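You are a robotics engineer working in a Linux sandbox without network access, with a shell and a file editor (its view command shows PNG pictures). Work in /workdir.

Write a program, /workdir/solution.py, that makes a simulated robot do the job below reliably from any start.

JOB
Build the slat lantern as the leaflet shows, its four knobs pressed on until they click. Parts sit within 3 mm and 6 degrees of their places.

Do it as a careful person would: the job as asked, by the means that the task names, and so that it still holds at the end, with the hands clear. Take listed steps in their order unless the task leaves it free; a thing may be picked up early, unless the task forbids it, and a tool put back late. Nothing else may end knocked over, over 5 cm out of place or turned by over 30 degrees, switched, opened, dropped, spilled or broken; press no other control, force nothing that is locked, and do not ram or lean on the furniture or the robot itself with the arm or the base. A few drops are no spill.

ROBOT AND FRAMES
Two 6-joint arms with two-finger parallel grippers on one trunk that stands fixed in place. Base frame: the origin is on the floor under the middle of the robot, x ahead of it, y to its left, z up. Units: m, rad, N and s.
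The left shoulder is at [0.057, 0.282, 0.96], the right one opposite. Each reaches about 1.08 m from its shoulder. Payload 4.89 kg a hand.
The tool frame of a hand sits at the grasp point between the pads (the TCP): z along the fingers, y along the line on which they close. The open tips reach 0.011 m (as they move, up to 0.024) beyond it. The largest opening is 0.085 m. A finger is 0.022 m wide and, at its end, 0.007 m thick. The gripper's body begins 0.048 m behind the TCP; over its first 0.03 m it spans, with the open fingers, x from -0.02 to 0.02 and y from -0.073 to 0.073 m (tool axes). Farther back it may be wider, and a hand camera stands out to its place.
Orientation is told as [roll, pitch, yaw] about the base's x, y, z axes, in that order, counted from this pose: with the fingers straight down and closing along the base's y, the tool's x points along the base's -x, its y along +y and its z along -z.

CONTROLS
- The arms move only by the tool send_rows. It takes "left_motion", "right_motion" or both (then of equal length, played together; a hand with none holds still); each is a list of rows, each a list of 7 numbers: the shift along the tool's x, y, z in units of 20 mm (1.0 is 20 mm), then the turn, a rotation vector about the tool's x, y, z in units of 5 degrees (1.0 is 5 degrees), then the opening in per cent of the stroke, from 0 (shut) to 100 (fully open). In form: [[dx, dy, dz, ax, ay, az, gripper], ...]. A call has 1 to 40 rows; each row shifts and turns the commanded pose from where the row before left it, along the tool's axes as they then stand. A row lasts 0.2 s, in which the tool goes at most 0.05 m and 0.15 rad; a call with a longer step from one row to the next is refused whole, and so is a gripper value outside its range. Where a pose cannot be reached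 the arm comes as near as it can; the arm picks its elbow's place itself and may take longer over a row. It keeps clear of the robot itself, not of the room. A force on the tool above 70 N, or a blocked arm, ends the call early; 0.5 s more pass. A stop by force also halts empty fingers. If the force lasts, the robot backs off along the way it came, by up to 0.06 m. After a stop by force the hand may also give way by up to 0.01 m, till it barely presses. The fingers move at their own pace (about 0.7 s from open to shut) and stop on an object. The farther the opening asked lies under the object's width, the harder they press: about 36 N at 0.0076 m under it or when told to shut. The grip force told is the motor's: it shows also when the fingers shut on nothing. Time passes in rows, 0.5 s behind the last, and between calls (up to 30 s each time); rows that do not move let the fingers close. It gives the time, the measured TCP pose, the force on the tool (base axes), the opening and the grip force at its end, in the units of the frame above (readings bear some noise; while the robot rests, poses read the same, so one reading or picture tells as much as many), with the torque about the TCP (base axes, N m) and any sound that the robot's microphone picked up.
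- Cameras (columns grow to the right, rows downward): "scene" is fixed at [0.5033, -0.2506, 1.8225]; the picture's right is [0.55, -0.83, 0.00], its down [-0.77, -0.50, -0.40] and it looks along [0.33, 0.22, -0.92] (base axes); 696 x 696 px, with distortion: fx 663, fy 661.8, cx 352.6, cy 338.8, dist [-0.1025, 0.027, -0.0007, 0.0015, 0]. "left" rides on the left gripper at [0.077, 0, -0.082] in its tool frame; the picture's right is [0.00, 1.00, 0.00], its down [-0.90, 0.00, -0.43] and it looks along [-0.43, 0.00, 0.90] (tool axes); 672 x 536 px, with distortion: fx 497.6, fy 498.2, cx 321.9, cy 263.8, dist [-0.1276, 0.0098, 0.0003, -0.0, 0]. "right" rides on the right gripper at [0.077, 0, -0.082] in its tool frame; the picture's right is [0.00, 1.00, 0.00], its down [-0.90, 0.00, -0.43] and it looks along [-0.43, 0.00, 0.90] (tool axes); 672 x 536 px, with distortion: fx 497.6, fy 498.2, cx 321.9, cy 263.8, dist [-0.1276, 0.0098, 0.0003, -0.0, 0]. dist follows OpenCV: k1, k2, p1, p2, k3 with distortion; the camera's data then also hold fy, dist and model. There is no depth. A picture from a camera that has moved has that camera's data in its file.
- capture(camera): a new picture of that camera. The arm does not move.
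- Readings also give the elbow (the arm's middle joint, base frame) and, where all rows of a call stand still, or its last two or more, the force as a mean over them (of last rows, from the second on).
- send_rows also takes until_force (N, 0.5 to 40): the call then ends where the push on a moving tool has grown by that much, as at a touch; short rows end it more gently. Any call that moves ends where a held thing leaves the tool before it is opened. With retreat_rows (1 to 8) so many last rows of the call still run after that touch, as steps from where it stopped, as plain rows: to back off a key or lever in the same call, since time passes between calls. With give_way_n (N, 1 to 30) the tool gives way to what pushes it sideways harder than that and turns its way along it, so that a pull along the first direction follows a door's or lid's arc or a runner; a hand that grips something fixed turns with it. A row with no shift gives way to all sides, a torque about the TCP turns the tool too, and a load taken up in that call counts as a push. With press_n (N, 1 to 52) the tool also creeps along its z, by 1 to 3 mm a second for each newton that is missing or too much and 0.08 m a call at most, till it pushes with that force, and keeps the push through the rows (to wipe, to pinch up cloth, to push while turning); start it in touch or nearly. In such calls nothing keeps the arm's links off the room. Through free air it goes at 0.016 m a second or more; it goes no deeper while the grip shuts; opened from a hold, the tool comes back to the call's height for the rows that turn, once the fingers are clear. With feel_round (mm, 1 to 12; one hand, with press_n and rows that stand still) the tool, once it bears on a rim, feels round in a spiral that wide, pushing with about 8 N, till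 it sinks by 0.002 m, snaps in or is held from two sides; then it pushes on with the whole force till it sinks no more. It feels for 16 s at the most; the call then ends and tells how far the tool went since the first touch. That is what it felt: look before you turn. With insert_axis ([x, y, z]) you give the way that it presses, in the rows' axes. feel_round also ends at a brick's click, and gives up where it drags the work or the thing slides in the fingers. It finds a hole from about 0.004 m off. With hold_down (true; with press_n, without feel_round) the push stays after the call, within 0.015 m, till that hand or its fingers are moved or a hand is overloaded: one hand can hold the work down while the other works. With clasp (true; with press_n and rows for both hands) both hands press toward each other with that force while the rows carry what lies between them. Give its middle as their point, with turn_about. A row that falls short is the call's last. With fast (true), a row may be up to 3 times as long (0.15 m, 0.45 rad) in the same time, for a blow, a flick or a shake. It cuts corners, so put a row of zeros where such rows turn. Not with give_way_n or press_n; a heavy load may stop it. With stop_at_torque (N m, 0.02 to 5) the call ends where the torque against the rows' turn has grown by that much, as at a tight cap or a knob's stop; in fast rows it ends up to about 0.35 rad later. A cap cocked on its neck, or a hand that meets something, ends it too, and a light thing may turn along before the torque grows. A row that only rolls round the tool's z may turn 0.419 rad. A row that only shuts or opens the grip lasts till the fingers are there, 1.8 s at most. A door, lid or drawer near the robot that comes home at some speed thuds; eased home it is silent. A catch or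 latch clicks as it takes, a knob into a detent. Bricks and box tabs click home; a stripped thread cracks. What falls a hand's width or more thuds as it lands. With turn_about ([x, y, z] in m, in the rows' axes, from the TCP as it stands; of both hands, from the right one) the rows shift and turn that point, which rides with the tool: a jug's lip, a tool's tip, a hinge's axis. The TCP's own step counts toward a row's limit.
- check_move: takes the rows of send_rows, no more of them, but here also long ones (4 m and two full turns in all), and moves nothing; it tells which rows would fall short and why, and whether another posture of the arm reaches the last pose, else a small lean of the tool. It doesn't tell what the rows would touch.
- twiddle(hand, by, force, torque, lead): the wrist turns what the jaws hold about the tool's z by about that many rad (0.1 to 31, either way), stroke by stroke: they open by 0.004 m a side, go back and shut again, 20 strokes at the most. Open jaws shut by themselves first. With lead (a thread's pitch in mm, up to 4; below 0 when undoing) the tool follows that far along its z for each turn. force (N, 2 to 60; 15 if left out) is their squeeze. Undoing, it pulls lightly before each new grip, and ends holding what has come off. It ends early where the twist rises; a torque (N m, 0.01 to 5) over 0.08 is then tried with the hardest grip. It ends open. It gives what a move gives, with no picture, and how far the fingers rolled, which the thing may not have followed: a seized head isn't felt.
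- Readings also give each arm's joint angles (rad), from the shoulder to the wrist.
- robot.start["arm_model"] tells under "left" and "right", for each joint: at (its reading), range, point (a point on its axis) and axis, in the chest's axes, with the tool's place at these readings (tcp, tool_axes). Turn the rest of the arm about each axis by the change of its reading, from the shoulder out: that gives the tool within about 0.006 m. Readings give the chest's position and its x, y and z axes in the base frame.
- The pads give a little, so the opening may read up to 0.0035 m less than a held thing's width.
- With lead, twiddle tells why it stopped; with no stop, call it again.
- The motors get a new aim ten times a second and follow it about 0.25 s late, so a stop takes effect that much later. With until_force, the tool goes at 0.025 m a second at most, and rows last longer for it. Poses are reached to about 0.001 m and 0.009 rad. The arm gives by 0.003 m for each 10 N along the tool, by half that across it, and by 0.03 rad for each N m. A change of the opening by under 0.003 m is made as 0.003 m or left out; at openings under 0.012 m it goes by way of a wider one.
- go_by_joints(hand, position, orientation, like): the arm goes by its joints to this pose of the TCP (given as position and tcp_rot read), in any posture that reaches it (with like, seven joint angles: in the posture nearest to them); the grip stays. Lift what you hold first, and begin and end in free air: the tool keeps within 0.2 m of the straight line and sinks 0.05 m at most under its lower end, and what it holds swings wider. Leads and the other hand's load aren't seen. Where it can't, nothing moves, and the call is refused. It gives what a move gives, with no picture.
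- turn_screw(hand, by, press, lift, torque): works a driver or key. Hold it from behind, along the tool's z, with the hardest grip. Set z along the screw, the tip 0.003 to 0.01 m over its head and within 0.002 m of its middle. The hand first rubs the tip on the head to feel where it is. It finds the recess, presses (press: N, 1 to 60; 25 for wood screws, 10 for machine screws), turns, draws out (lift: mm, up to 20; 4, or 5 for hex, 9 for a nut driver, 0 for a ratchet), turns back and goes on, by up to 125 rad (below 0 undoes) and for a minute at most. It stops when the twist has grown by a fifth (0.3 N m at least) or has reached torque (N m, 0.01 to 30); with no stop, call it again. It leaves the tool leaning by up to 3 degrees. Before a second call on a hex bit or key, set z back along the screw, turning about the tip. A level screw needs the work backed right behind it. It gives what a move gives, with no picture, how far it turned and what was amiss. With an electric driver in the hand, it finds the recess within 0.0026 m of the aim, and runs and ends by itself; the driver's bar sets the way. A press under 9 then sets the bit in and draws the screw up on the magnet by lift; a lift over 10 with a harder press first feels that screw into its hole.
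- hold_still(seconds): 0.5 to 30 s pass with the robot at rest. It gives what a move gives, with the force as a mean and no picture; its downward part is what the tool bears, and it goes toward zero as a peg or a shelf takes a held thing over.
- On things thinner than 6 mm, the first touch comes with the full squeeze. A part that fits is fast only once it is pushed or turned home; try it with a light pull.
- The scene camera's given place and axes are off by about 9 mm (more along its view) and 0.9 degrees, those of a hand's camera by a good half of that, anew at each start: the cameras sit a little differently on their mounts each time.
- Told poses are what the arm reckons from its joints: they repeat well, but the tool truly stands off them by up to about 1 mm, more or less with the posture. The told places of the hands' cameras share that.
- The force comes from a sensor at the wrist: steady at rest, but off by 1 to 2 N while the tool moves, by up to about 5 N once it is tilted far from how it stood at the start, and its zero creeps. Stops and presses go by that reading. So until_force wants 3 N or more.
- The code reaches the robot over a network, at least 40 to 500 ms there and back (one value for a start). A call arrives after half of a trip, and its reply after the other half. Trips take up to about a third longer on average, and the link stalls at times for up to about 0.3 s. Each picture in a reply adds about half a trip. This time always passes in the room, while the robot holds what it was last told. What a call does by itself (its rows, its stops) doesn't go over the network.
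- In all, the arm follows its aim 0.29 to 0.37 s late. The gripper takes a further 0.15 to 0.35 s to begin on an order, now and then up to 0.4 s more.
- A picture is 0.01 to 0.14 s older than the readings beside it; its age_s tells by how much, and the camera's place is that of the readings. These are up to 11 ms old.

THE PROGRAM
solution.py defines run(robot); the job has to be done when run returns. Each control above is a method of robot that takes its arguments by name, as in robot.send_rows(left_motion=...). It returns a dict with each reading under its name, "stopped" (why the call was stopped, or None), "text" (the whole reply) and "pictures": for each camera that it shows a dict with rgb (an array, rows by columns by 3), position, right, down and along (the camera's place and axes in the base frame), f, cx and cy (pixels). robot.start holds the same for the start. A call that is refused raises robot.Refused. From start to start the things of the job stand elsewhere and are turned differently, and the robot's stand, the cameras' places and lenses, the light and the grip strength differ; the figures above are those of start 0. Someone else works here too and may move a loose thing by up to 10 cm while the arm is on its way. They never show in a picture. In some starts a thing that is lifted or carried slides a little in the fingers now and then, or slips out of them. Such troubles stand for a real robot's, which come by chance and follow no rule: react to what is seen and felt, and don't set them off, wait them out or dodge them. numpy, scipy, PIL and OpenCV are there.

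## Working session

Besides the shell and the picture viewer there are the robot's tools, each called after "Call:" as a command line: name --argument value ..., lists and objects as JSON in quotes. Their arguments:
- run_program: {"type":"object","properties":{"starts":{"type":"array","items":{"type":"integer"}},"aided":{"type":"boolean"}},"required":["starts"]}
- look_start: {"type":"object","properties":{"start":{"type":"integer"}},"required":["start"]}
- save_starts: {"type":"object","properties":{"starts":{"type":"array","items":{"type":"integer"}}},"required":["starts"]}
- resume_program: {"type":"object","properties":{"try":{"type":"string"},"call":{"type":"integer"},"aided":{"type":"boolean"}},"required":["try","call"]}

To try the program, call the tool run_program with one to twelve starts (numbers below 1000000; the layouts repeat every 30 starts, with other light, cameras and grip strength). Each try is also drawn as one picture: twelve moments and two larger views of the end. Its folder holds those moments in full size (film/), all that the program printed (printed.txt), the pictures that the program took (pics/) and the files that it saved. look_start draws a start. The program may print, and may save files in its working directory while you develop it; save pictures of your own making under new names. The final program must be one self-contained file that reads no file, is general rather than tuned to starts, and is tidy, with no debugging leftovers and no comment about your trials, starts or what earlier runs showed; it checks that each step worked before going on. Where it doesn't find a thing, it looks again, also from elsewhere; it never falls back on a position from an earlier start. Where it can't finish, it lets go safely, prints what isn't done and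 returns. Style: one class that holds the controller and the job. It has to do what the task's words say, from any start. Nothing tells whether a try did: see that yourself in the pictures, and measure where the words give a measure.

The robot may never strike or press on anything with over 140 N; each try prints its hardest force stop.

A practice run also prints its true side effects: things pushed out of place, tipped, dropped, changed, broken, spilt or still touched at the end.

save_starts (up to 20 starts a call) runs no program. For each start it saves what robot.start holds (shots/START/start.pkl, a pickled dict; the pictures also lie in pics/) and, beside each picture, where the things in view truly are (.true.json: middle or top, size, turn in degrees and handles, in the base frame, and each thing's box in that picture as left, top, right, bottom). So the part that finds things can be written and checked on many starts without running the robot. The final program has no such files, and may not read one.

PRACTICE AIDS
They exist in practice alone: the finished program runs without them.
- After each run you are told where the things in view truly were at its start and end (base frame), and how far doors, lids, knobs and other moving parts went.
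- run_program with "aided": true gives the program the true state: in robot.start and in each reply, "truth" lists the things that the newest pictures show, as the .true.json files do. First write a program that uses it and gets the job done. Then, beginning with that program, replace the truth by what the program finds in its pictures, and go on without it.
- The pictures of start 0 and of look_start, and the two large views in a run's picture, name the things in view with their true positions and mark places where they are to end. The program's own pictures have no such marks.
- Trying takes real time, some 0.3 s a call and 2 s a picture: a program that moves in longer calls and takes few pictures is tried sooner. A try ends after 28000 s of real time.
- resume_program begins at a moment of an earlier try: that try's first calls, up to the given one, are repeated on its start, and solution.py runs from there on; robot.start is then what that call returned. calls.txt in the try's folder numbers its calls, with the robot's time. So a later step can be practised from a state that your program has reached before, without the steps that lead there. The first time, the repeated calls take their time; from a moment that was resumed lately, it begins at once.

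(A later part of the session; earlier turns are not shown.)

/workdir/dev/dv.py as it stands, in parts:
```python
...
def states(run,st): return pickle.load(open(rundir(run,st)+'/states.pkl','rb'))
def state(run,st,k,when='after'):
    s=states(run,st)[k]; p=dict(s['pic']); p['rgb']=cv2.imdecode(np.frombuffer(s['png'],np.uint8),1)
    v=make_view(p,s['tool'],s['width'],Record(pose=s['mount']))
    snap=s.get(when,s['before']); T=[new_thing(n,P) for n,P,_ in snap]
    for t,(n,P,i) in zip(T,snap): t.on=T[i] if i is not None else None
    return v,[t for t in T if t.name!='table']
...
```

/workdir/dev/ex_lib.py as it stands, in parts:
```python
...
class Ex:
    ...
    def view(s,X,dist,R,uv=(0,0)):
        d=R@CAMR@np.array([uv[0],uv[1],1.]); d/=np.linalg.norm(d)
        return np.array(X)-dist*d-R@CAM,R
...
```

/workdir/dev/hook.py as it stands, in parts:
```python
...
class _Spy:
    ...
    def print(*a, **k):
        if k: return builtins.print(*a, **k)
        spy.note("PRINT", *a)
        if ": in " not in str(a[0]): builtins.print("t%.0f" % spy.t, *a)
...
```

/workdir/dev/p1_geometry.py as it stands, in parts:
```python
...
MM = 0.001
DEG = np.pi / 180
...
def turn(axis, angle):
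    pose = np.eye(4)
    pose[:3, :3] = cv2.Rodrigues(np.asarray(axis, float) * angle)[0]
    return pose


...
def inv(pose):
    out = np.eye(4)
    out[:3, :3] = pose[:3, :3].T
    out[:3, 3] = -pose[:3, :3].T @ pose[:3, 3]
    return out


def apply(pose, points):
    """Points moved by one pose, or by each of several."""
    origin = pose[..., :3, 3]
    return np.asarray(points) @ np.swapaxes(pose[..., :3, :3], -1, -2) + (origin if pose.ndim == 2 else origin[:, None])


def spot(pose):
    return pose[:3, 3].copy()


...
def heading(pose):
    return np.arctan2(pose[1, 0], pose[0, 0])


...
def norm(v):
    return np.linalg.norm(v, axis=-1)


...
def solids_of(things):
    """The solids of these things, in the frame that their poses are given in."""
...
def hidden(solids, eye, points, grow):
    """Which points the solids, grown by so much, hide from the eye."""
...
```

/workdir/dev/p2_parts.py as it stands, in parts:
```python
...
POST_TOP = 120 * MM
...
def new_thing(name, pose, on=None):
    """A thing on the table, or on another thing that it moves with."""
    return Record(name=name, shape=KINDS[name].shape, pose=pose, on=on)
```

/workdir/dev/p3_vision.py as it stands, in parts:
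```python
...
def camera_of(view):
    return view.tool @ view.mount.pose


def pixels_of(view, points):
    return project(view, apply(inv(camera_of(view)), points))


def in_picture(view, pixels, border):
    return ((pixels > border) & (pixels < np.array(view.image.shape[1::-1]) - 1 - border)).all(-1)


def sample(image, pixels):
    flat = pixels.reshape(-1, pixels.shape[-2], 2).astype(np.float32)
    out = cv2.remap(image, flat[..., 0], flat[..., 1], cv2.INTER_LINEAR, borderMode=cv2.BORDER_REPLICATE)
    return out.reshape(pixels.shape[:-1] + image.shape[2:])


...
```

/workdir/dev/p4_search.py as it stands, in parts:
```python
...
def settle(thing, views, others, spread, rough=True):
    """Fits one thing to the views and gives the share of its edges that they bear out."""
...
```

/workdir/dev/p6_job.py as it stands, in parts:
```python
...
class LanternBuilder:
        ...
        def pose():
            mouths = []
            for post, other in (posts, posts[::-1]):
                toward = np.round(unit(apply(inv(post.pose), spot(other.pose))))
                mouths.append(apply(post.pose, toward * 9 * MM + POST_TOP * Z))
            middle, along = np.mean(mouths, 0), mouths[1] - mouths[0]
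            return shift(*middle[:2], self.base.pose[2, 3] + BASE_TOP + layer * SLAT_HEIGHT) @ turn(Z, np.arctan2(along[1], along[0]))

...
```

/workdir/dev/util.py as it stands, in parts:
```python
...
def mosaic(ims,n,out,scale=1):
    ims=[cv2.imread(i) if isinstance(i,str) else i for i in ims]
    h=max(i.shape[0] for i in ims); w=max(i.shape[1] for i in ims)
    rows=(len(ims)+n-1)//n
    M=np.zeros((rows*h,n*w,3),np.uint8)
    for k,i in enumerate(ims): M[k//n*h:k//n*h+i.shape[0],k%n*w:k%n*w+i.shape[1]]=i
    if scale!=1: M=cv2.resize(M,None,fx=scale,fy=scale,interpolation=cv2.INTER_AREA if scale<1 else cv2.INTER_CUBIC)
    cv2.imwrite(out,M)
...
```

```bash
cd /workdir/dev && cat p5_arm.py; cat dv.py tr.sh ed.py t22.py mock.py
```

```text
# ---------------------------------------------------------------- reach, clearance and routes

STROKE = 0.085
UPPER_ARM, FOREARM = 0.425, 0.392
WRIST_OFFSET, WRIST_LINK, WRIST_TO_TCP = 0.134, 0.1, 0.242
STRETCH = 0.8           # the most that a plan may ask between the shoulder and the forearm's end
ROLL_LIMIT = 2.8        # of the last joint
ROOMY = 30 * MM         # more clearance than this is of no use
DOWN = np.diag([-1.0, 1, -1, 1])


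def pointing(yaw, tilt):
    """A tool that points down, leaning by tilt toward the heading yaw; its camera is on the rear side."""
    return turn(Z, yaw) @ turn(Y, -tilt) @ DOWN


def posture(arm, tools):
    """How an arm stands at each of these tool poses."""
    along = tools[:, :3, 2]
    wrist = tools[:, :3, 3] - WRIST_TO_TCP * along - arm.shoulder
    pan = np.arctan2(wrist[:, 1], wrist[:, 0]) + arm.side * np.arcsin(np.minimum(WRIST_OFFSET / norm(wrist[:, :2]), 1))
    out = np.c_[np.cos(pan), np.sin(pan), 0 * pan]
    back = unit(np.cross(np.cross(Z, out), along))
    bend = wrist + WRIST_LINK * back
    end = out * (bend * out).sum(1, keepdims=True) + bend * Z
    stretch = norm(end)
    pitch = np.arcsin(end[:, 2] / stretch) + np.arccos(np.clip((UPPER_ARM ** 2 + stretch ** 2 - FOREARM ** 2) / (2 * UPPER_ARM * stretch), -1, 1))
    elbow = UPPER_ARM * (out * np.cos(pitch)[:, None] + Z * np.sin(pitch)[:, None])
    links = [(elbow + share * (end - elbow), 0.05) for share in np.arange(0, 0.9, 0.125)]
    links += [(end, 0.06), ((end + bend) / 2, 0.05), (bend, 0.06), ((bend + wrist) / 2, 0.05), (wrist, 0.06)]
    links += [(wrist + length * along, 0.044) for length in (0.05, 0.085, 0.12)]
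    return Record(out=out, back=back, stretch=stretch,
                  roll=np.arctan2((np.cross(back, tools[:, :3, 0]) * along).sum(1), (back * tools[:, :3, 0]).sum(1)),
                  centres=np.stack([centre for centre, _ in links], 1) + arm.shoulder, radii=np.array([r for _, r in links]))


def within_reach(arm, tools, limit=STRETCH):
    """These poses, each drawn toward the shoulder as far as its reach demands."""
    tools = np.array(tools)
    for _ in range(4):
        state = posture(arm, tools)
        tools[:, :3, 3] -= np.maximum(state.stretch - limit, 0)[:, None] * state.out
    return tools


def hand_balls(arm, width, load=None, grip=None):
    """Balls that fill a hand, its camera and what it holds, in the tool frame."""
    balls = [gripper_shape(round(width, 3)).balls, carried_balls(CAMERA_MOUNT, CAMERA), carried_balls(arm.mount.pose, CAMERA)]
    return np.vstack(balls + ([carried_balls(inv(grip), load.shape)] if load else []))


def gap(solids, centres, radii):
    """The least distance between balls and solids, up to ROOMY."""
    if not len(solids.half):
        return ROOMY
    lo, hi = (centres - radii[:, None]).min(0), (centres + radii[:, None]).max(0)
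    size = (np.abs(solids.pose[:, :3, :3]) @ solids.half[:, :, None])[:, :, 0] + ROOMY
    near = ((solids.pose[:, :3, 3] + size > lo) & (solids.pose[:, :3, 3] - size < hi)).all(1)
    nearby = Record(pose=solids.pose[near], half=solids.half[near], round=solids.round[near])
    return (distances(nearby, centres) - radii).min(initial=ROOMY)


def clearance(arm, tools, balls, solids):
    """For each tool pose, the gap between the arm with its hand and the solids."""
    tools = np.array(tools)
    state = posture(arm, tools)
    links = (distances(solids, state.centres.reshape(-1, 3)).reshape(-1, *state.centres.shape[:2]) - state.radii).min((0, 2), initial=ROOMY)
    return np.minimum(links, [gap(solids, centres, balls[:, 3]) for centres in apply(tools, balls[:, :3])])


def between(start, goal, share):
    return start @ screw(share * twist_of(inv(start) @ goal))


def sweep(arm, start, goal):
    """Poses along the line between two, turning the way that the last joint allows."""
    rolls = posture(arm, np.array([start, goal])).roll
    count = 2 + int(max(norm(spot(goal) - spot(start)) / 0.012, max(np.ptp(rolls), angle_between(start, goal)) / 0.08))
    tools = np.linspace(start, goal, count)
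    along = tools[:, :3, 2] = unit(tools[:, :3, 2])
    back, roll = posture(arm, tools).back, np.linspace(*rolls, count)[:, None]
    tools[:, :3, 0] = back * np.cos(roll) + np.cross(along, back) * np.sin(roll)
    tools[:, :3, 1] = np.cross(along, tools[:, :3, 0])
    return tools


def paced(tools, gaps):
    """One pose for each row along a leg of a route: slow at its ends and where it is tight."""
    lengths = norm(np.diff(tools[:, :3, 3], axis=0))
    angles = np.array([angle_between(a, b) for a, b in zip(tools, tools[1:])])
    swept = lengths + 0.12 * angles
    to_end = np.minimum(swept.cumsum(), swept[::-1].cumsum()[::-1])
    step = np.minimum(0.01 + 1.5 * np.maximum(np.minimum(gaps[1:], gaps[:-1]), 0), 0.006 + 0.7 * to_end)
    times = np.r_[0, np.max([swept / step, lengths / 0.045, angles / 0.135], 0).cumsum()]
    places = np.interp(np.linspace(0, times[-1], int(np.ceil(times[-1])) + 1)[1:], times, np.arange(len(tools)))
    return [between(tools[int(p)], tools[min(int(p) + 1, len(tools) - 1)], p % 1) for p in places]


def route(arm, start, goal, balls, solids):
    """Row poses of a short, roomy way from start to goal, or None."""
    limit = max(STRETCH, *posture(arm, np.array([start, goal])).stretch)
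    least = min(6 * MM, clearance(arm, [start, goal], balls, solids).min() - MM)
    best, lowest = None, np.inf
    for height in (None, *(max(start[2, 3], goal[2, 3]) + np.array([0, 0.025, 0.05, 0.08, 0.12, 0.17, 0.23]))):
        tops = [] if height is None else within_reach(arm, [raised(end, height - end[2, 3]) for end in (start, goal)], limit)
        corners = [start, *tops, goal]
        legs = [within_reach(arm, sweep(arm, a, b), limit) for a, b in zip(corners, corners[1:]) if not np.allclose(a, b)]
        cost = 0.012 * sum(len(leg) for leg in legs)
        if cost >= lowest:
            break
        gaps = [clearance(arm, leg, balls, solids) for leg in legs]
        cost += sum((0.4 * (1 - g / ROOMY) ** 3).sum() for g in gaps)
        if cost < lowest and all(g.min() > least for g in gaps):
            best, lowest = [pose for leg, g in zip(legs, gaps) for pose in paced(leg, g)], cost
    return best


# ---------------------------------------------------------------- grips

HOVER = 12 * MM         # of a carried part over the mouth of its seat
BACK_OFF = 70 * MM      # of an empty hand from its grip


def pinch(width, opening, height, tilt, yaw=0, along=0, depth=8):
    """A grip whose fingertips end at this height over the part's origin (mm and degrees)."""
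    pads = shift(along * MM, 0, (height + depth * (np.cos(tilt * DEG) + np.sin(tilt * DEG))) * MM)
    pose = turn(Z, yaw * DEG) @ pads @ pointing(0, tilt * DEG) @ shift(z=depth * MM - tip_reach(width * MM))
    return Record(pose=pose, width=width * MM, opening=opening * MM, cost=tilt / 40)


TILTS = 0, 10, 20, 30, 40
GRIPS = {
    "base": [pinch(0, 0, 25, tilt, depth=5) for tilt in TILTS],
    "dish": [pinch(52, 70, 7, tilt) for tilt in TILTS],
    "candle": [pinch(38, 58, 42, tilt) for tilt in TILTS],
    "knob": [pinch(22, 38, 4, tilt) for tilt in TILTS],
    "frame": [pinch(16, 40, 35, tilt) for tilt in TILTS],
    "post": [pinch(24, 40, 85, tilt, yaw) for tilt in TILTS for yaw in (0, 90, 180, 270)],
    "slat": [pinch(6, 18, 22, tilt, along=-8) for tilt in TILTS[:3]],
}


def family(thing):
    return thing.name.split()[-1]


def same_poses(part, pose):
    """The poses in which a part can be gripped just as in this one."""
    count = {"post": 1, "slat": 2, "frame": 2}.get(family(part), 24)
    return np.array([pose @ turn(Z, k * 2 * np.pi / count) for k in range(count)])


def strain(arm, tools):
    """How awkward each tool pose is for an arm; infinite if it is out of reach."""
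    state = posture(arm, tools)
    cost = 20 * np.maximum(state.stretch - 0.76, 0) + 0.1 * np.abs(state.roll)
    return np.where((state.stretch > STRETCH) | (np.abs(state.roll) > ROLL_LIMIT), np.inf, cost)


def easiest(arm, part, grip, poses, lift, floor, solids, limit=np.inf):
    """Of these poses of a part, the one where an arm best takes or leaves it: (cost, index) or None.

    The open hand comes and goes along its fingers; the loaded one moves straight up or down by lift.
    """
    tools = poses @ grip.pose
    costs = np.maximum(strain(arm, tools), strain(arm, raised(tools, lift)))
    empty, shut = hand_balls(arm, grip.opening), hand_balls(arm, grip.width)
    best = None
    for index in np.argsort(costs):
        tool = tools[index]
        if costs[index] >= limit:
            break
        if min(clearance(arm, [tool], balls, floor)[0] for balls in (empty, shut)) < 1.5 * MM:
            continue
        way_in = within_reach(arm, [tool @ shift(z=-share * BACK_OFF) for share in (0, 0.25, 0.5, 1)])
        room = clearance(arm, way_in, empty, solids).min()
        if room > 2.5 * MM:
            room = min(room, *clearance(arm, [raised(tool, share * lift) for share in (0, 0.33, 0.67, 1)], shut, solids))
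        cost = costs[index] + 2 * max(0, 1 - room / (14 * MM)) ** 2
        if room > 2.5 * MM and cost < limit:
            best, limit = (cost, index), cost
    return best
import sys,os,glob,pickle,json,time
for f in sorted(glob.glob('/workdir/dev/p[0-9]_*.py')): exec(compile(open(f).read(),f,'exec'))
from util import mosaic,loadpic,onz
np.set_printoptions(precision=2,suppress=True,linewidth=200)
def draw(view,things,s=2,gam=1,others=None):
    im=cv2.resize((255*(view.rgb[:,:,::-1]/255.)**gam).astype(np.uint8),None,fx=s,fy=s,interpolation=cv2.INTER_CUBIC)
    for t in things:
        e=seen_edges(view,t,things if others is None else others)
        if not len(e.points): continue
        match_edges(e,1.5)
        for q,m,tr in zip(e.pixels,e.offset,e.trust):
            cv2.circle(im,tuple(int(v) for v in np.round(((q+.5)*s-.5)*8)),8,(0,255,0) if abs(m)<1 and tr>0.1 else (0,0,255),-1,cv2.LINE_AA,3)
    return im
def ps(T): return '%s yaw %.1f lean %.1f'%(np.round(spot(T)*1e3,1),heading(T)/DEG,lean(T)/DEG)
def toolpose(r,h):
    T=shift(*r[h+'_position']); T[:3,:3]=Rotation.from_euler('xyz',r[h+'_tcp_rot']).as_matrix()@np.diag([-1.,1,-1]); return T
def truth(st):
    out={}
    for f in glob.glob(f'/workdir/shots/{st%30}/pics/*.true.json'):
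        for t in json.load(open(f))['things']:
            n={'lantern base':'base','candle dish':'dish','pillar candle':'candle'}.get(t['name'],t['name'])
            z=.766 if 'post' in n else .746 if 'slat' in n else .74
            out[n,tuple(t['centre'])]=new_thing(n,shift(*t['centre'][:2],z)@turn(Z,t['yaw']*DEG))
    return list(out.values())
def survey(path):
    log=pickle.load(open(path,'rb')); V=[]
    for h in('left','right'):
        m=Record(); vs=[make_view(p,toolpose(r,h),r[h+'_grip_width'],m) for hh,tag,r,p in log if hh==h and tag=='survey']
        m.support=calibrate(vs); V+=vs
    return V
COL={'walnut':(40,60,110),'beech':(120,180,220),'white':(255,255,255),'brass':(0,170,220),'wax':(200,240,250),'red':(40,40,220),'yellow':(0,220,240),'teal':(170,150,0),'paper':(230,230,230),None:(90,90,90)}
def topmap(things,title='',S=330):
    im=np.full((int(.68*S),int(1.3*S),3),150,np.uint8)
    px=lambda p:np.c_[(0.65-p[:,1])*S,(1.24-p[:,0])*S].round().astype(np.int32)
    for t in things:
        if t.name=='table': cv2.polylines(im,[px(apply(t.pose,np.array([[0,-.7,0],[0,.7,0]])))],0,(0,0,0)); continue
        for P,h,r,c in zip(t.shape.solids.pose,t.shape.solids.half,t.shape.solids.round,t.shape.paints):
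            C=np.array(list(itertools.product((-1,1),repeat=3)))*h if not r else np.array([(np.cos(a),np.sin(a),z) for a in np.arange(12)*np.pi/6 for z in(-1,1)])*h
            cv2.fillConvexPoly(im,cv2.convexHull(px(apply(t.pose@P,C))),COL[c])
    for s in(1,-1):
        for r,c in((.88,(255,0,0)),(.915,(0,130,0))): cv2.circle(im,tuple(px(np.array([[.06,.42*s,0]]))[0].tolist()),int(r*S),c,1)
    cv2.putText(im,title,(4,16),0,.55,(0,0,0),2); cv2.rectangle(im,(0,0),im.shape[1::-1],(0,0,0))
    return im
import re
def rundir(run,st): return glob.glob(f'/workdir/runs/{run:03d}_start{st}')[0]
@functools.lru_cache(2)
def states(run,st): return pickle.load(open(rundir(run,st)+'/states.pkl','rb'))
def state(run,st,k,when='after'):
    s=states(run,st)[k]; p=dict(s['pic']); p['rgb']=cv2.imdecode(np.frombuffer(s['png'],np.uint8),1)
    v=make_view(p,s['tool'],s['width'],Record(pose=s['mount']))
    snap=s.get(when,s['before']); T=[new_thing(n,P) for n,P,_ in snap]
    for t,(n,P,i) in zip(T,snap): t.on=T[i] if i is not None else None
    return v,[t for t in T if t.name!='table']
def show(items,n=2,s=1,box=None,out='../tmp/a.png',gam=.8):
    ims=[]
    for run,st,k in items:
        v,T=state(run,st,k); im=draw(v,T,2,gam)
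        if box: im=im[box[1]*2:box[3]*2,box[0]*2:box[2]*2].copy()
        cv2.putText(im,f'{st}#{k}',(5,30),0,1,(255,0,255),2); ims.append(im)
    mosaic(ims,n,out,s/2)
def held_of(v,T): return min([t for t in T if t.on is None and family(t) in GRIPS and t.name!='base'],key=lambda t:norm(apply(t.pose,t.shape.balls[:,:3])-spot(v.tool)).min())
#!/bin/bash
# tr.sh run start [from [to]]  : compact trace
f=$(printf "/workdir/runs/%03d_start%d/trace.txt" $1 $2)
awk -v a=${3:-0} -v b=${4:-99999} '{ if ($1+0>0) n=$1+0; if (n>=a && n<=b) print }' $f | sed -e 's/{"[a-z]* joints allow[^}]*}//' -e 's/stopped in row.*as much as.*/TOUCH/' -e "s/{'until_force': \([0-9.]*\)}/uf\1/" -e 's/install\/bring\/carry\///' -e 's/, /,/g' -e 's/  */ /g' -e 's/\/glide//' -e 's/\/look//' -e 's/ rows / r/' | cut -c1-${W:-170}
def sub(f,a,b):
    s=open(f).read(); assert s.count(a)==1,(f,a,s.count(a)); open(f,'w').write(s.replace(a,b))
def between(f,a,b,new):
    s=open(f).read(); assert s.count(a)==1,(f,a,s.count(a)); i=s.index(a); j=s.index(b,i+1); open(f,'w').write(s[:i]+new+s[j:])
J='/workdir/dev/p6_job.py'
from dv import *
class B(LanternBuilder):
    def __init__(s,T): s.things=T
def replay(run,st,k,grip=None):
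    v,T=state(run,st,k,'before')
    part=min([t for t in T if t.on is None and family(t) in GRIPS and t.name!='base'],key=lambda t:norm(apply(t.pose,t.shape.balls[:,:3])-spot(v.tool)).min())
    g=inv(part.pose)@v.tool
    G=min(GRIPS[family(part)],key=lambda G:angle_between(G.pose,g)); spans=(5,3,2,1.5) if grip is None else (2,1.5)
    if grip is None:
        grip=G.pose@screw(twist_of(inv(G.pose)@g)*PAD_PLANE)
    part.pose=v.tool@inv(grip); arm=Record(load=part,tool=v.tool,grip=grip,pinch=G); sup=[]
    import dv; f0=dv.fit
    def f(*a,**kw):
        o=f0(*a,**kw); sup.append('%.2f'%o[0].support); return o
    dv.fit=f
    try: B(T).check_load(arm,v,spans)
    except RuntimeError as e: print(e)
    dv.fit=f0
    d=twist_of(inv(grip)@arm.grip); (len(sup)>1 or norm(d[:3])>1.2e-3 or norm(d[3:])>1.2*DEG or float(sup[0])<.75) and print(st,k,spans[0],part.name,d[:3]*1e3,d[3:]/DEG,sup); return arm.grip
if __name__=='__main__':
  run=int(sys.argv[1])
  for st in map(int,sys.argv[2:]):
    g=None
    for k,s in enumerate(states(run,st)):
        if s['stack'].endswith('take/look'): g=replay(run,st,k); first=1
        elif '/put/' in s['stack'] and first: g=replay(run,st,k,g); first=0
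from dv import *
import traceback,io,contextlib
LY=pickle.load(open('layouts.pkl','rb'))
class Mock(LanternBuilder):
    def __init__(s,st):
        s.st=st; s.rows=0; s.log=[]; s.minc=1
        r={}
        for h,y in(('left',.36),('right',-.36)): r.update({h+'_position':[.54,y,1.12],h+'_tcp_rot':[0,0,0],h+'_grip_width':.085,h+'_contact_force':[0,0,0]})
        LanternBuilder.__init__(s,Record(start=r))
        for a,m in zip(s.arms,LY[st][1]): a.mount.pose=m
    def survey(s):
        K=[new_thing(*k) for k in LY[s.st][0]]; s.table=K[0]; s.things=K[1:]; s.base,=s.named('base')
        for f in('post','slat'):
            for t in K:
                if family(t)==f: t.on=s.named(f+' rack')[0]
        P=sorted([t for t in K if family(t)=='post'],key=lambda t:t.pose[0,3])
        for p,a in zip(P,(0,90,-90,-90)): p.pose=moved_to(p.on.pose@turn(Z,a*DEG),spot(p.pose))
    def send(s,arm,tools,**o):
        T=np.array(tools); s.rows+=len(T)+4
        P=[arm.tool,*T]
        for a,b in zip(P,P[1:]): assert norm(spot(a)-spot(b))<0.0499 and angle_between(a,b)<0.1499,(norm(spot(a)-spot(b)),angle_between(a,b))
        st=posture(arm,T); assert st.stretch.max()<0.8085 and abs(st.roll).max()<2.95,(st.stretch.max(),st.roll)
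        arm.tool=screw(twist_of(T[-1]))
        arm.width=arm.opening if not arm.load else GRIPS[family(arm.load)][0].width
        if arm.load: arm.load.pose=arm.tool@inv(arm.grip)
        return False
    def shut_on(s,arm,part,grip): arm.opening=0; arm.width=grip.width
    def look(s,arm): s.rows+=1
    def refit(s,*a): return True
    def check_load(s,*a): pass
    def take(s,way,part):
        s.log.append('%s%s%d%s'%(part.name[0]+family(part)[0],way.arm.name[0].upper(),way.grip.cost*40,'(%.1f)'%way.cost if way.cost>2.2 else '')+('*' if way.seat.on is None else '')); return LanternBuilder.take(s,way,part)
    def slide(s,root,offset,*a):
        if norm(offset)>0.012: s.log.append('[%s %d %d]'%(root.name[:4],*offset[:2]*1e3))
        return LanternBuilder.slide(s,root,offset,*a)
def one(st):
    m=Mock(st); t0=time.time(); err=''
    try:
        with contextlib.redirect_stdout(io.StringIO()): m.build()
    except Exception as e:
        err='FAIL '+repr(e)+str([f.name for f in traceback.extract_tb(e.__traceback__)][2:])
    short=[l for l in m.log if not(l[-2:] in('L0','R0'))]
    return '%d: %ds cpu %ds %s %s'%(st,m.rows*.2,time.time()-t0,' '.join(short),err),topmap([m.table]+m.things,str(st),300)
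if __name__=='__main__':
    from multiprocessing import Pool
    ims=[]
    with Pool(2) as p:
        for s,im in p.imap(one,[int(a) for a in sys.argv[1:]] or range(30)): print(s,flush=True); ims.append(im)
    mosaic(ims,5,'../tmp/a.png')
```

```bash
cd /workdir/dev && cat > t23.py <<'E'
from dv import *
# groove yaw margins in the views at the rack
TRUE=(0,90,-90,-90)
def cases(run,st):
    S=states(run,st)
    for k,s in enumerate(S):
        if 'read_grooves' in s['stack'] or ('take/reach_for/look' in s['stack']):
            v,T=state(run,st,k)
            rack=[t for t in T if t.name=='post rack'][0]
            P=[t for t in T if t.on is rack]
            if not P: continue
            for p in P:
                d=norm((spot(p.pose)+.1*Z-spot(v.tool))[:2])
                if ('read_grooves' in s['stack'] and d<.075) or (d<.05 and p is min(P,key=lambda p:norm((spot(p.pose)+.1*Z-apply(v.tool,[0,0,.03]))[:2]))):
                    i=int(round((apply(inv(rack.pose),spot(p.pose))[0]+.093)/.062))
                    a=TRUE[i]*DEG+heading(rack.pose); q=round((a-heading(p.pose))/(np.pi/2))
                    p.pose=p.pose@turn(Z,q*np.pi/2)
                    yield k,'G' if 'read_g' in s['stack'] else 'R',i,p,v,T
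if __name__=='__main__':
  for run,st in [(12,13),(12,10),(12,12),(12,5),(12,8),(11,1),(11,3)]:
    out=[]
    for k,tag,i,p,v,T in cases(run,st):
        O=[t for t in T if t is not p]
        sup=[settle(new_thing(p.name,p.pose@turn(Z,q*np.pi/2)),[v],O,(1,1,.3,.3,.3,3),rough=False) for q in range(4)]
        out.append('%s%d#%d %.2f/%+.2f'%(tag,i,k,sup[0],sup[0]-max(sup[1:])))
    print(st,' '.join(out))
E
OMP_NUM_THREADS=1 python t23.py
```

```text
13 G0#4 0.99/+0.13 G1#4 0.93/+0.01 G2#5 0.99/+0.11 G3#5 0.89/-0.04 R0#24 0.98/+0.10 R0#25 0.86/+0.05 R0#26 0.86/+0.05 R2#31 0.97/+0.09 R2#32 0.93/+0.09 R2#33 0.86/+0.08 R1#38 0.85/+0.07 R1#39 0.80/+0.04 R1#40 0.84/+0.07 R3#45 0.95/+0.02 R3#46 0.84/+0.06 R3#47 0.85/+0.06
10 G0#4 0.98/+0.12 G1#4 0.89/+0.05 G2#5 0.96/+0.14 G3#5 0.86/+0.02 R0#24 0.99/+0.11 R0#25 0.90/+0.07 R0#26 0.87/+0.06 R2#31 0.99/+0.09 R2#32 0.94/+0.08 R2#33 0.91/+0.11 R1#38 0.88/+0.07 R1#39 0.78/+0.06 R1#40 0.76/+0.04 R3#45 0.97/+0.02 R3#46 0.86/+0.02 R3#47 0.88/+0.01
12 G0#4 0.97/+0.12 G1#4 0.85/+0.05 G2#5 0.95/+0.11 G3#5 0.90/+0.05 R0#24 1.00/+0.08 R0#25 0.80/+0.03 R0#26 0.75/-0.00 R2#31 0.98/+0.15 R2#32 0.89/+0.19 R2#33 0.85/+0.10 R1#38 0.94/+0.07 R1#39 0.86/+0.08 R1#40 0.88/+0.08
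5 G0#4 0.98/+0.12 G1#4 0.90/+0.05 G2#5 0.95/+0.09 G3#5 0.90/+0.04 R0#31 0.99/+0.10 R0#32 0.89/+0.09 R0#33 0.88/+0.10 R2#38 0.99/+0.08 R2#39 0.85/+0.09 R2#40 0.90/+0.13 R1#45 0.94/+0.06 R1#46 0.84/+0.07 R1#47 0.89/+0.08 R3#52 0.98/+0.04 R3#53 0.94/+0.05 R3#54 0.87/+0.03
8 G0#4 0.97/+0.13 G1#4 0.93/+0.05 G2#5 0.94/+0.11 G3#5 0.89/+0.02 R0#24 0.99/+0.10 R0#25 0.87/+0.08 R0#26 0.88/+0.08 R2#31 0.91/+0.03 R2#32 0.80/+0.09 R2#33 0.88/+0.12 R1#38 0.93/+0.01 R1#39 0.91/+0.01 R1#40 0.91/+0.04 R3#45 0.96/+0.02 R3#46 0.82/+0.03 R3#47 0.85/+0.04
1 G0#4 0.94/+0.13 G1#4 0.95/+0.05 G2#5 0.96/+0.11 G3#5 0.88/+0.04 R0#24 0.99/+0.10 R0#25 0.88/+0.07 R0#26 0.88/+0.10 R2#31 0.97/+0.10 R2#32 0.90/+0.08 R2#33 0.87/+0.07 R1#38 0.88/-0.06 R1#39 0.90/-0.01 R1#40 0.89/-0.02 R3#45 0.93/+0.02 R3#46 0.91/+0.03 R3#47 0.80/+0.00
3 G0#4 0.95/+0.11 G1#4 0.90/+0.04 G2#5 0.91/+0.09 G3#5 0.83/+0.01 R0#32 0.99/+0.08 R0#33 0.92/+0.08 R0#34 0.91/+0.09 R2#39 0.98/+0.09 R2#40 0.91/+0.10 R2#41 0.91/+0.13 R1#46 0.90/-0.03 R1#47 0.88/-0.00 R1#48 0.88/-0.01 R3#53 0.95/+0.01 R3#54 0.81/+0.03 R3#55 0.88/+0.04
```

```bash
cd /workdir/dev && cat > t24.py <<'E'
from t23 import *
ims=[]
for run,st,ks in [(12,13,(4,5,38,45,46)),(11,1,(4,5,38,45,46)),(11,3,(4,5,46,53,54))]:
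    for k,tag,i,p,v,T in cases(run,st):
        if k in ks and i in(1,3):
            c=pixels_of(v,apply(p.pose,[0,0,.115])[None])[0]; d=norm(apply(p.pose,[0,0,.12])-spot(camera_of(v))); h=497*.026/d
            M=np.array([[110/h,0,110-c[0]*110/h],[0,110/h,110-c[1]*110/h]])
            im=cv2.warpAffine((255*(v.rgb[:,:,::-1]/255)**.8).astype(np.uint8),M,(220,220),flags=cv2.INTER_CUBIC)
            cv2.putText(im,f'{st}#{k} {tag}{i}',(3,14),0,.5,(255,0,255),1); ims.append(im)
mosaic(ims,5,'../tmp/a.png',1)
E
OMP_NUM_THREADS=1 python t24.py
```

```text
(no output)
```

View /workdir/tmp/a.png

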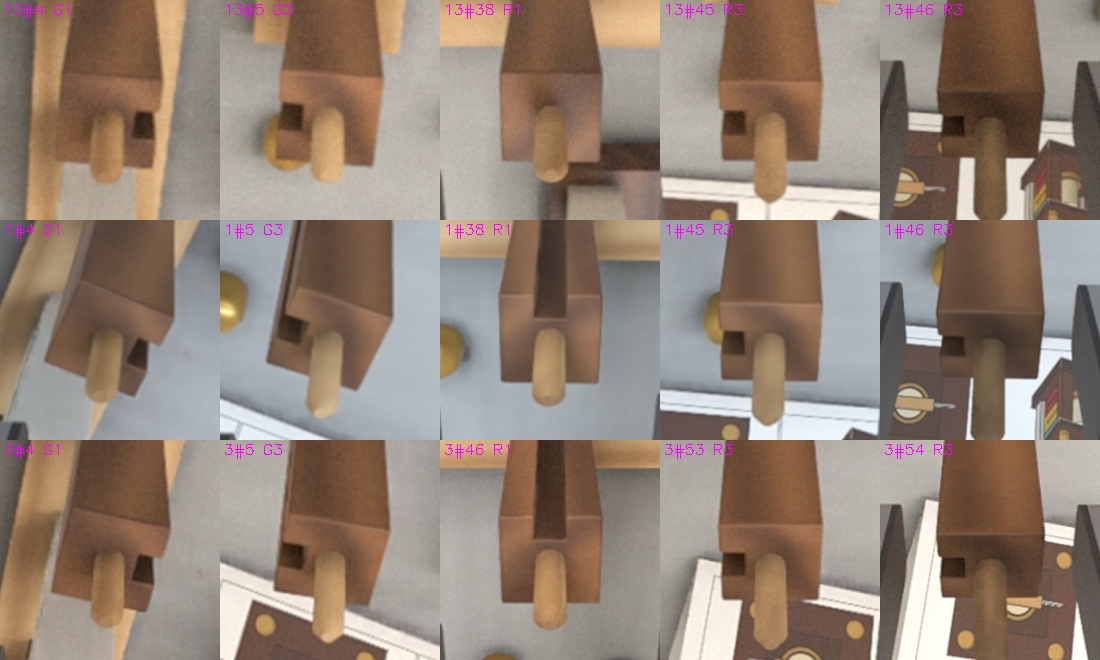

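```bash
cd /workdir/dev && cat >> p4_search.py <<'E'


def notches(post, view, others):
    """For each side of a post's top, how much darker its middle is than its flanks; NaN where that is hidden."""
    spots = np.array([(x, y, POST_TOP / MM + 0.3) for y in (-7.5, -6, -2, -1, 0, 1, 2, 6, 7.5) for x in (7.5, 8.7, 10)]) * MM
    middle = np.abs(spots[:, 1]) < 3 * MM
    blockers = solids_of([post, view.gripper, *others])
    depths = np.full(4, np.nan)
    for side in range(4):
        points = apply(post.pose @ turn(Z, side * 90 * DEG), spots)
        pixels = pixels_of(view, points)
        ok = in_picture(view, pixels, 2) & ~hidden(blockers, spot(camera_of(view)), points + 0.5 * MM * Z, 0.5 * MM)
        tone = np.log(sample(view.rgb, pixels[None])[0].sum(1) + 10)
        if (ok & middle).sum() > 5 and (ok & ~middle).sum() > 3:
            depths[side] = np.median(tone[ok & ~middle]) - np.median(tone[ok & middle])
    return depths
E
cat > t25.py <<'E'
from t23 import *
G={0:[],1:[]};N={0:[],1:[]}
for run,st in [(12,13),(12,10),(12,12),(12,5),(12,8),(11,1),(11,3),(12,6),(12,7),(12,14),(11,4),(11,0)]:
    for k,tag,i,p,v,T in cases(run,st):
        d=notches(p,v,[t for t in T if t is not p]); n=2-i%2
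        G[i%2]+=[(x,st,k) for x in d[:n] if x==x]; N[i%2]+=[(x,st,k) for x in d[n:] if x==x]
for i in(0,1):
    g=sorted(G[i]);n=sorted(N[i]);print(i,len(g),len(n),'groove',['%.2f %d#%d'%x for x in g[:6]],np.median([x[0] for x in g]),'plain',['%.2f %d#%d'%x for x in n[:2]+n[-5:]])
E
OMP_NUM_THREADS=1 python t25.py
```

```text
0 117 198 groove ['0.20 12#4', '0.22 5#4', '0.31 1#4', '0.33 5#5', '0.34 12#5', '0.34 4#4'] 0.7065110206604004 plain ['-0.14 5#32', '-0.11 12#25', '0.14 14#37', '0.16 6#4', '0.17 7#4', '0.18 8#4', '0.19 5#40']
1 69 210 groove ['0.25 8#40', '0.27 3#48', '0.32 4#47', '0.33 1#40', '0.44 8#39', '0.46 3#47'] 0.7761964797973633 plain ['-0.22 12#39', '-0.15 12#40', '0.42 6#47', '0.47 13#40', '0.50 7#46', '0.58 7#47', '0.65 6#48']
```

```bash
cd /workdir/dev && cat > t25.py <<'E'
from t23 import *
for run,st in [(12,13),(12,10),(12,12),(12,5),(12,8),(11,1),(11,3),(12,6),(12,7),(12,14),(11,4),(11,0)]:
    seen=set();out=[]
    for k,tag,i,p,v,T in cases(run,st):
        if (tag,i) in seen: continue
        seen.add((tag,i))
        d=notches(p,v,[t for t in T if t is not p]); n=2-i%2
        e=np.nan_to_num(np.clip(d,0,.5)-.2)
        sc=[e[q]+(n==2)*e[(q+1)%4] for q in range(4)]
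        out.append('%s%d %+.2f'%(tag,i,sc[0]-max(sc[1:]))+(str(d) if sc[0]-max(sc[1:])<.15 else ''))
    print(st,' '.join(out))
E
OMP_NUM_THREADS=1 python t25.py
```

```text
13 G0 +0.41 G1 +0.30 G2 +0.49 G3 +0.29 R0 +0.18 R2 +0.19 R1 +0.08[  nan -0.01  0.12 -0.09] R3 +0.30
10 G0 +0.38 G1 +0.30 G2 +0.48 G3 +0.28 R0 +0.19 R2 +0.19 R1 +0.16 R3 +0.30
12 G0 +0.19 G1 +0.30 G2 +0.34 G3 +0.27 R0 +0.19 R2 +0.20 R1 +0.20
5 G0 +0.21 G1 +0.30 G2 +0.32 G3 +0.30 R0 +0.19 R2 +0.20 R1 +0.20 R3 +0.30
8 G0 +0.32 G1 +0.30 G2 +0.18 G3 +0.27 R0 +0.20 R2 +0.18 R1 +0.30 R3 +0.30
1 G0 +0.29 G1 +0.30 G2 +0.39 G3 +0.29 R0 +0.19 R2 +0.19 R1 +0.30 R3 +0.30
3 G0 +0.38 G1 +0.30 G2 +0.18 G3 +0.27 R0 +0.19 R2 +0.17 R1 +0.30 R3 +0.28
6 G0 +0.33 G1 +0.30 G2 +0.48 G3 +0.29 R0 +0.20 R2 +0.19 R1 +0.09[  nan -0.02  0.11 -0.07] R3 +0.30
7 G0 +0.18 G1 +0.30 G2 +0.19 G3 +0.30 R0 +0.19 R2 +0.19 R1 +0.03[  nan -0.01  0.17 -0.08] R3 +0.30
14 G0 +0.39 G1 +0.30 G2 +0.18 G3 +0.30 R0 +0.19 R2 +0.19 R1 +0.18 R3 +0.30
4 G0 +0.32 G1 +0.30 G2 +0.18 G3 +0.27 R0 +0.20 R2 +0.20 R1 +0.30 R3 +0.26
0 G0 +0.38 G1 +0.30 G2 +0.48 G3 +0.29 R0 +0.18 R2 +0.20 R1 +0.18 R3 +0.30
```

```bash
cd /workdir/dev && cat > sup.py <<'E'
import re,sys,glob,collections,numpy as np
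D=collections.defaultdict(list)
for run in sys.argv[1:]:
  for f in glob.glob(f'/workdir/runs/{int(run):03d}_start*/trace.txt'):
    st=f.split('start')[1].split('/')[0]
    for l in open(f):
        m=re.match(r'\d+ LOOK#(\d+) \w+ (\S+)',l)
        if m: k=m[1]; ctx=[w for w in m[2].split('/') if w not in('look','peer')][-1]; continue
        m=re.match(r'\s+(refit|check_load) (.*?) d .* sup (.*)',l)
        if m and m[3].strip(): 
            s=[float(x.split('/')[0]) for x in m[3].split()]
            D[ctx,m[1][0],m[2].split()[-1]].append((s[0] if m[1][0]=='c' else max(s),f'{st}#{k}'))
for key in sorted(D):
    v=sorted(D[key]); print(*key,len(v),'med %.2f'%np.median([x[0] for x in v]),' '.join('%.2f(%s)'%x for x in v[:4] if x[0]<.8))
E
python sup.py 11 12
```

```text
aim_at c candle 8 med 0.80 0.73(4#28) 0.78(4#29) 0.79(1#21) 0.79(1#22)
aim_at c dish 11 med 0.82 0.75(3#21) 0.77(3#22) 0.79(1#14) 0.79(4#22)
aim_at c frame 6 med 0.90 
aim_at c knob 15 med 0.93 0.63(1#153) 0.68(1#145) 0.70(1#146) 0.79(1#154)
aim_at c post 34 med 0.90 0.67(0#36) 0.69(4#49) 0.69(4#50) 0.72(4#56)
aim_at c slat 65 med 0.85 0.62(0#86) 0.73(0#65) 0.75(0#87) 0.77(0#85)
aim_at r base 135 med 0.85 0.73(1#103) 0.74(3#107) 0.74(3#115) 0.76(1#145)
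aim_at r dish 8 med 0.78 0.73(0#21) 0.75(1#21) 0.76(4#28) 0.77(1#22)
aim_at r frame 13 med 0.89 0.76(1#137) 0.78(1#138)
aim_at r post 130 med 0.95 0.69(3#80) 0.71(1#82) 0.72(3#101) 0.73(3#122)
press r base 12 med 0.79 0.72(8#147) 0.73(1#148) 0.75(5#154) 0.75(5#162)
press r knob 12 med 0.95 
put c candle 9 med 0.89 0.36(12#21) 0.71(10#21)
put c dish 8 med 0.87 0.16(14#14)
put c frame 2 med 0.88 
put c knob 11 med 0.78 0.63(8#144) 0.67(8#134) 0.68(5#10) 0.69(5#159)
put c post 39 med 0.78 0.38(12#42) 0.45(6#36) 0.56(13#28) 0.59(10#28)
put c slat 35 med 0.94 0.57(13#65) 0.64(6#73)
put r base 202 med 0.86 0.65(5#160) 0.68(10#64) 0.69(5#128) 0.69(5#151)
put r dish 16 med 0.78 0.72(6#29) 0.73(5#29) 0.75(10#21) 0.75(14#21)
put r frame 16 med 0.93 0.74(5#151) 0.78(8#144)
put r post 140 med 0.95 0.63(5#110) 0.66(5#89) 0.77(10#110) 0.79(5#127)
reach_for r base 36 med 0.95 
reach_for r candle 39 med 0.87 0.71(10#19) 0.76(4#26) 0.79(10#18)
reach_for r dish 39 med 0.84 0.73(13#10) 0.74(1#10) 0.76(3#17) 0.76(4#6)
reach_for r frame 15 med 0.96 
reach_for r knob 54 med 0.96 0.00(1#131) 0.00(5#137) 0.78(1#143)
reach_for r post 144 med 0.89 0.73(4#39) 0.75(12#26) 0.76(10#40) 0.78(10#39)
reach_for r rack 378 med 0.93 0.67(1#116) 0.72(1#107) 0.72(1#112) 0.72(10#107)
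reach_for r slat 234 med 0.95 0.72(8#95) 0.74(5#75) 0.78(0#54) 0.78(13#63)
read_grooves r rack 24 med 0.89 
sits r base 155 med 0.87 0.46(13#67) 0.74(1#163) 0.74(8#154) 0.75(10#111)
sits r candle 13 med 0.96 
sits r dish 13 med 0.82 0.75(4#23) 0.77(3#24) 0.78(0#16)
sits r frame 5 med 0.91 
sits r knob 16 med 0.90 0.72(4#143) 0.74(5#161)
sits r post 484 med 0.90 0.00(1#139) 0.00(1#147) 0.00(1#147) 0.00(1#155)
sits r slat 66 med 0.96 0.37(13#67) 0.67(7#65) 0.75(8#72)
slide r base 12 med 1.00 0.37(6#16)
slide r rack 8 med 0.86 0.69(1#115)
take c candle 13 med 0.83 0.72(10#20) 0.74(1#20) 0.75(4#27) 0.79(6#9)
take c dish 13 med 0.89 
take c frame 5 med 0.95 
take c knob 17 med 0.83 0.66(5#150) 0.72(5#158) 0.74(1#136) 0.74(3#134)
take c post 48 med 0.86 0.26(14#34) 0.39(0#35) 0.75(13#48) 0.75(3#42)
take c slat 67 med 0.93 0.65(4#115) 0.68(4#126) 0.70(10#55) 0.77(4#108)
```

```bash
cd /workdir/dev && for s in 5 6 7 8 10 12 13 14; do awk -v s=$s '/LOOK#/{k=$2} /check_load/{ if ($NF!="" ) { n=gsub(/\//,"/"); if (n>1) print s,k,$0 } }' ../runs/012_start$s/trace.txt | cut -c1-170 | sed 's/  */ /g; s/check_load//; s/, /,/g'; done
```

```text
5 LOOK#10  knob d [-0.01,0.01,0.05] [-0.0,-0.0,-0.0] sup 0.68/24 0.81/24
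5 LOOK#49  door post d [0.46,-0.28,-0.97] [-0.37,0.39,-0.08] sup 0.62/69 0.91/67
5 LOOK#56  door post d [-0.38,0.24,-0.95] [-0.48,-0.08,-0.03] sup 0.61/76 0.88/78
5 LOOK#150  knob d [-0.34,0.45,-0.23] [0.38,0.1,0.41] sup 0.66/24 0.81/24
5 LOOK#159  knob d [0.03,0.01,-0.08] [-0.01,-0.0,-0.0] sup 0.69/24 0.73/24
6 LOOK#36  corner post d [0.21,-0.2,0.19] [-0.29,0.01,0.06] sup 0.45/64 0.98/63
6 LOOK#73  red slat d [-0.28,-0.34,-2.64] [1.25,-0.59,0.11] sup 0.64/29 0.80/29
8 LOOK#42  door post d [-0.12,0.23,-0.85] [-0.49,0.07,-0.06] sup 0.63/75 0.79/75
8 LOOK#134  knob d [1.01,0.49,-1.28] [-0.0,0.01,-0.0] sup 0.67/28 0.84/28
8 LOOK#144  knob d [1.3,0.65,-1.49] [0.27,-0.52,0.0] sup 0.63/28 0.87/25
10 LOOK#28  corner post d [0.1,0.54,-1.79] [-0.62,0.48,0.09] sup 0.59/80 0.93/79
10 LOOK#49  door post d [-0.07,0.45,-1.36] [-0.47,0.45,-0.04] sup 0.65/75 0.94/75
10 LOOK#55  red slat d [0.1,0.61,2.77] [0.12,-0.02,0.16] sup 0.70/29 0.97/29
12 LOOK#21  candle d [-0.01,-0.08,-3.74] [-0.08,-0.06,0.0] sup 0.36/26 0.93/26
12 LOOK#42  door post d [-4.08,0.05,-2.55] [-0.05,1.39,-0.0] sup 0.38/67 0.81/68
12 LOOK#54  door post d [4.49,-0.05,-1.65] [0.08,-1.26,0.13] sup 0.70/68 0.87/69
13 LOOK#28  corner post d [0.36,0.28,-0.97] [-0.48,-0.25,0.01] sup 0.56/75 0.88/75
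13 LOOK#51  door post d [-0.14,0.1,0.01] [0.08,0.05,-0.04] sup 0.67/67 0.63/68
13 LOOK#65  red slat d [-0.45,6.05,-7.98] [17.76,1.58,-0.05] sup 0.57/31 0.62/30 0.49/26 0.39/29 0.39/29 0.59/31 0.42/41 0.35/41 0.23/45 0.62/27 0.48/2
14 LOOK#14  dish d [0.48,0.18,-6.0] [0.44,-0.91,0.01] sup 0.16/44 0.86/46
14 LOOK#34  corner post d [-0.88,-1.22,-27.92] [-0.33,-0.04,0.23] sup 0.26/80 0.46/78 0.55/78 0.96/77
```

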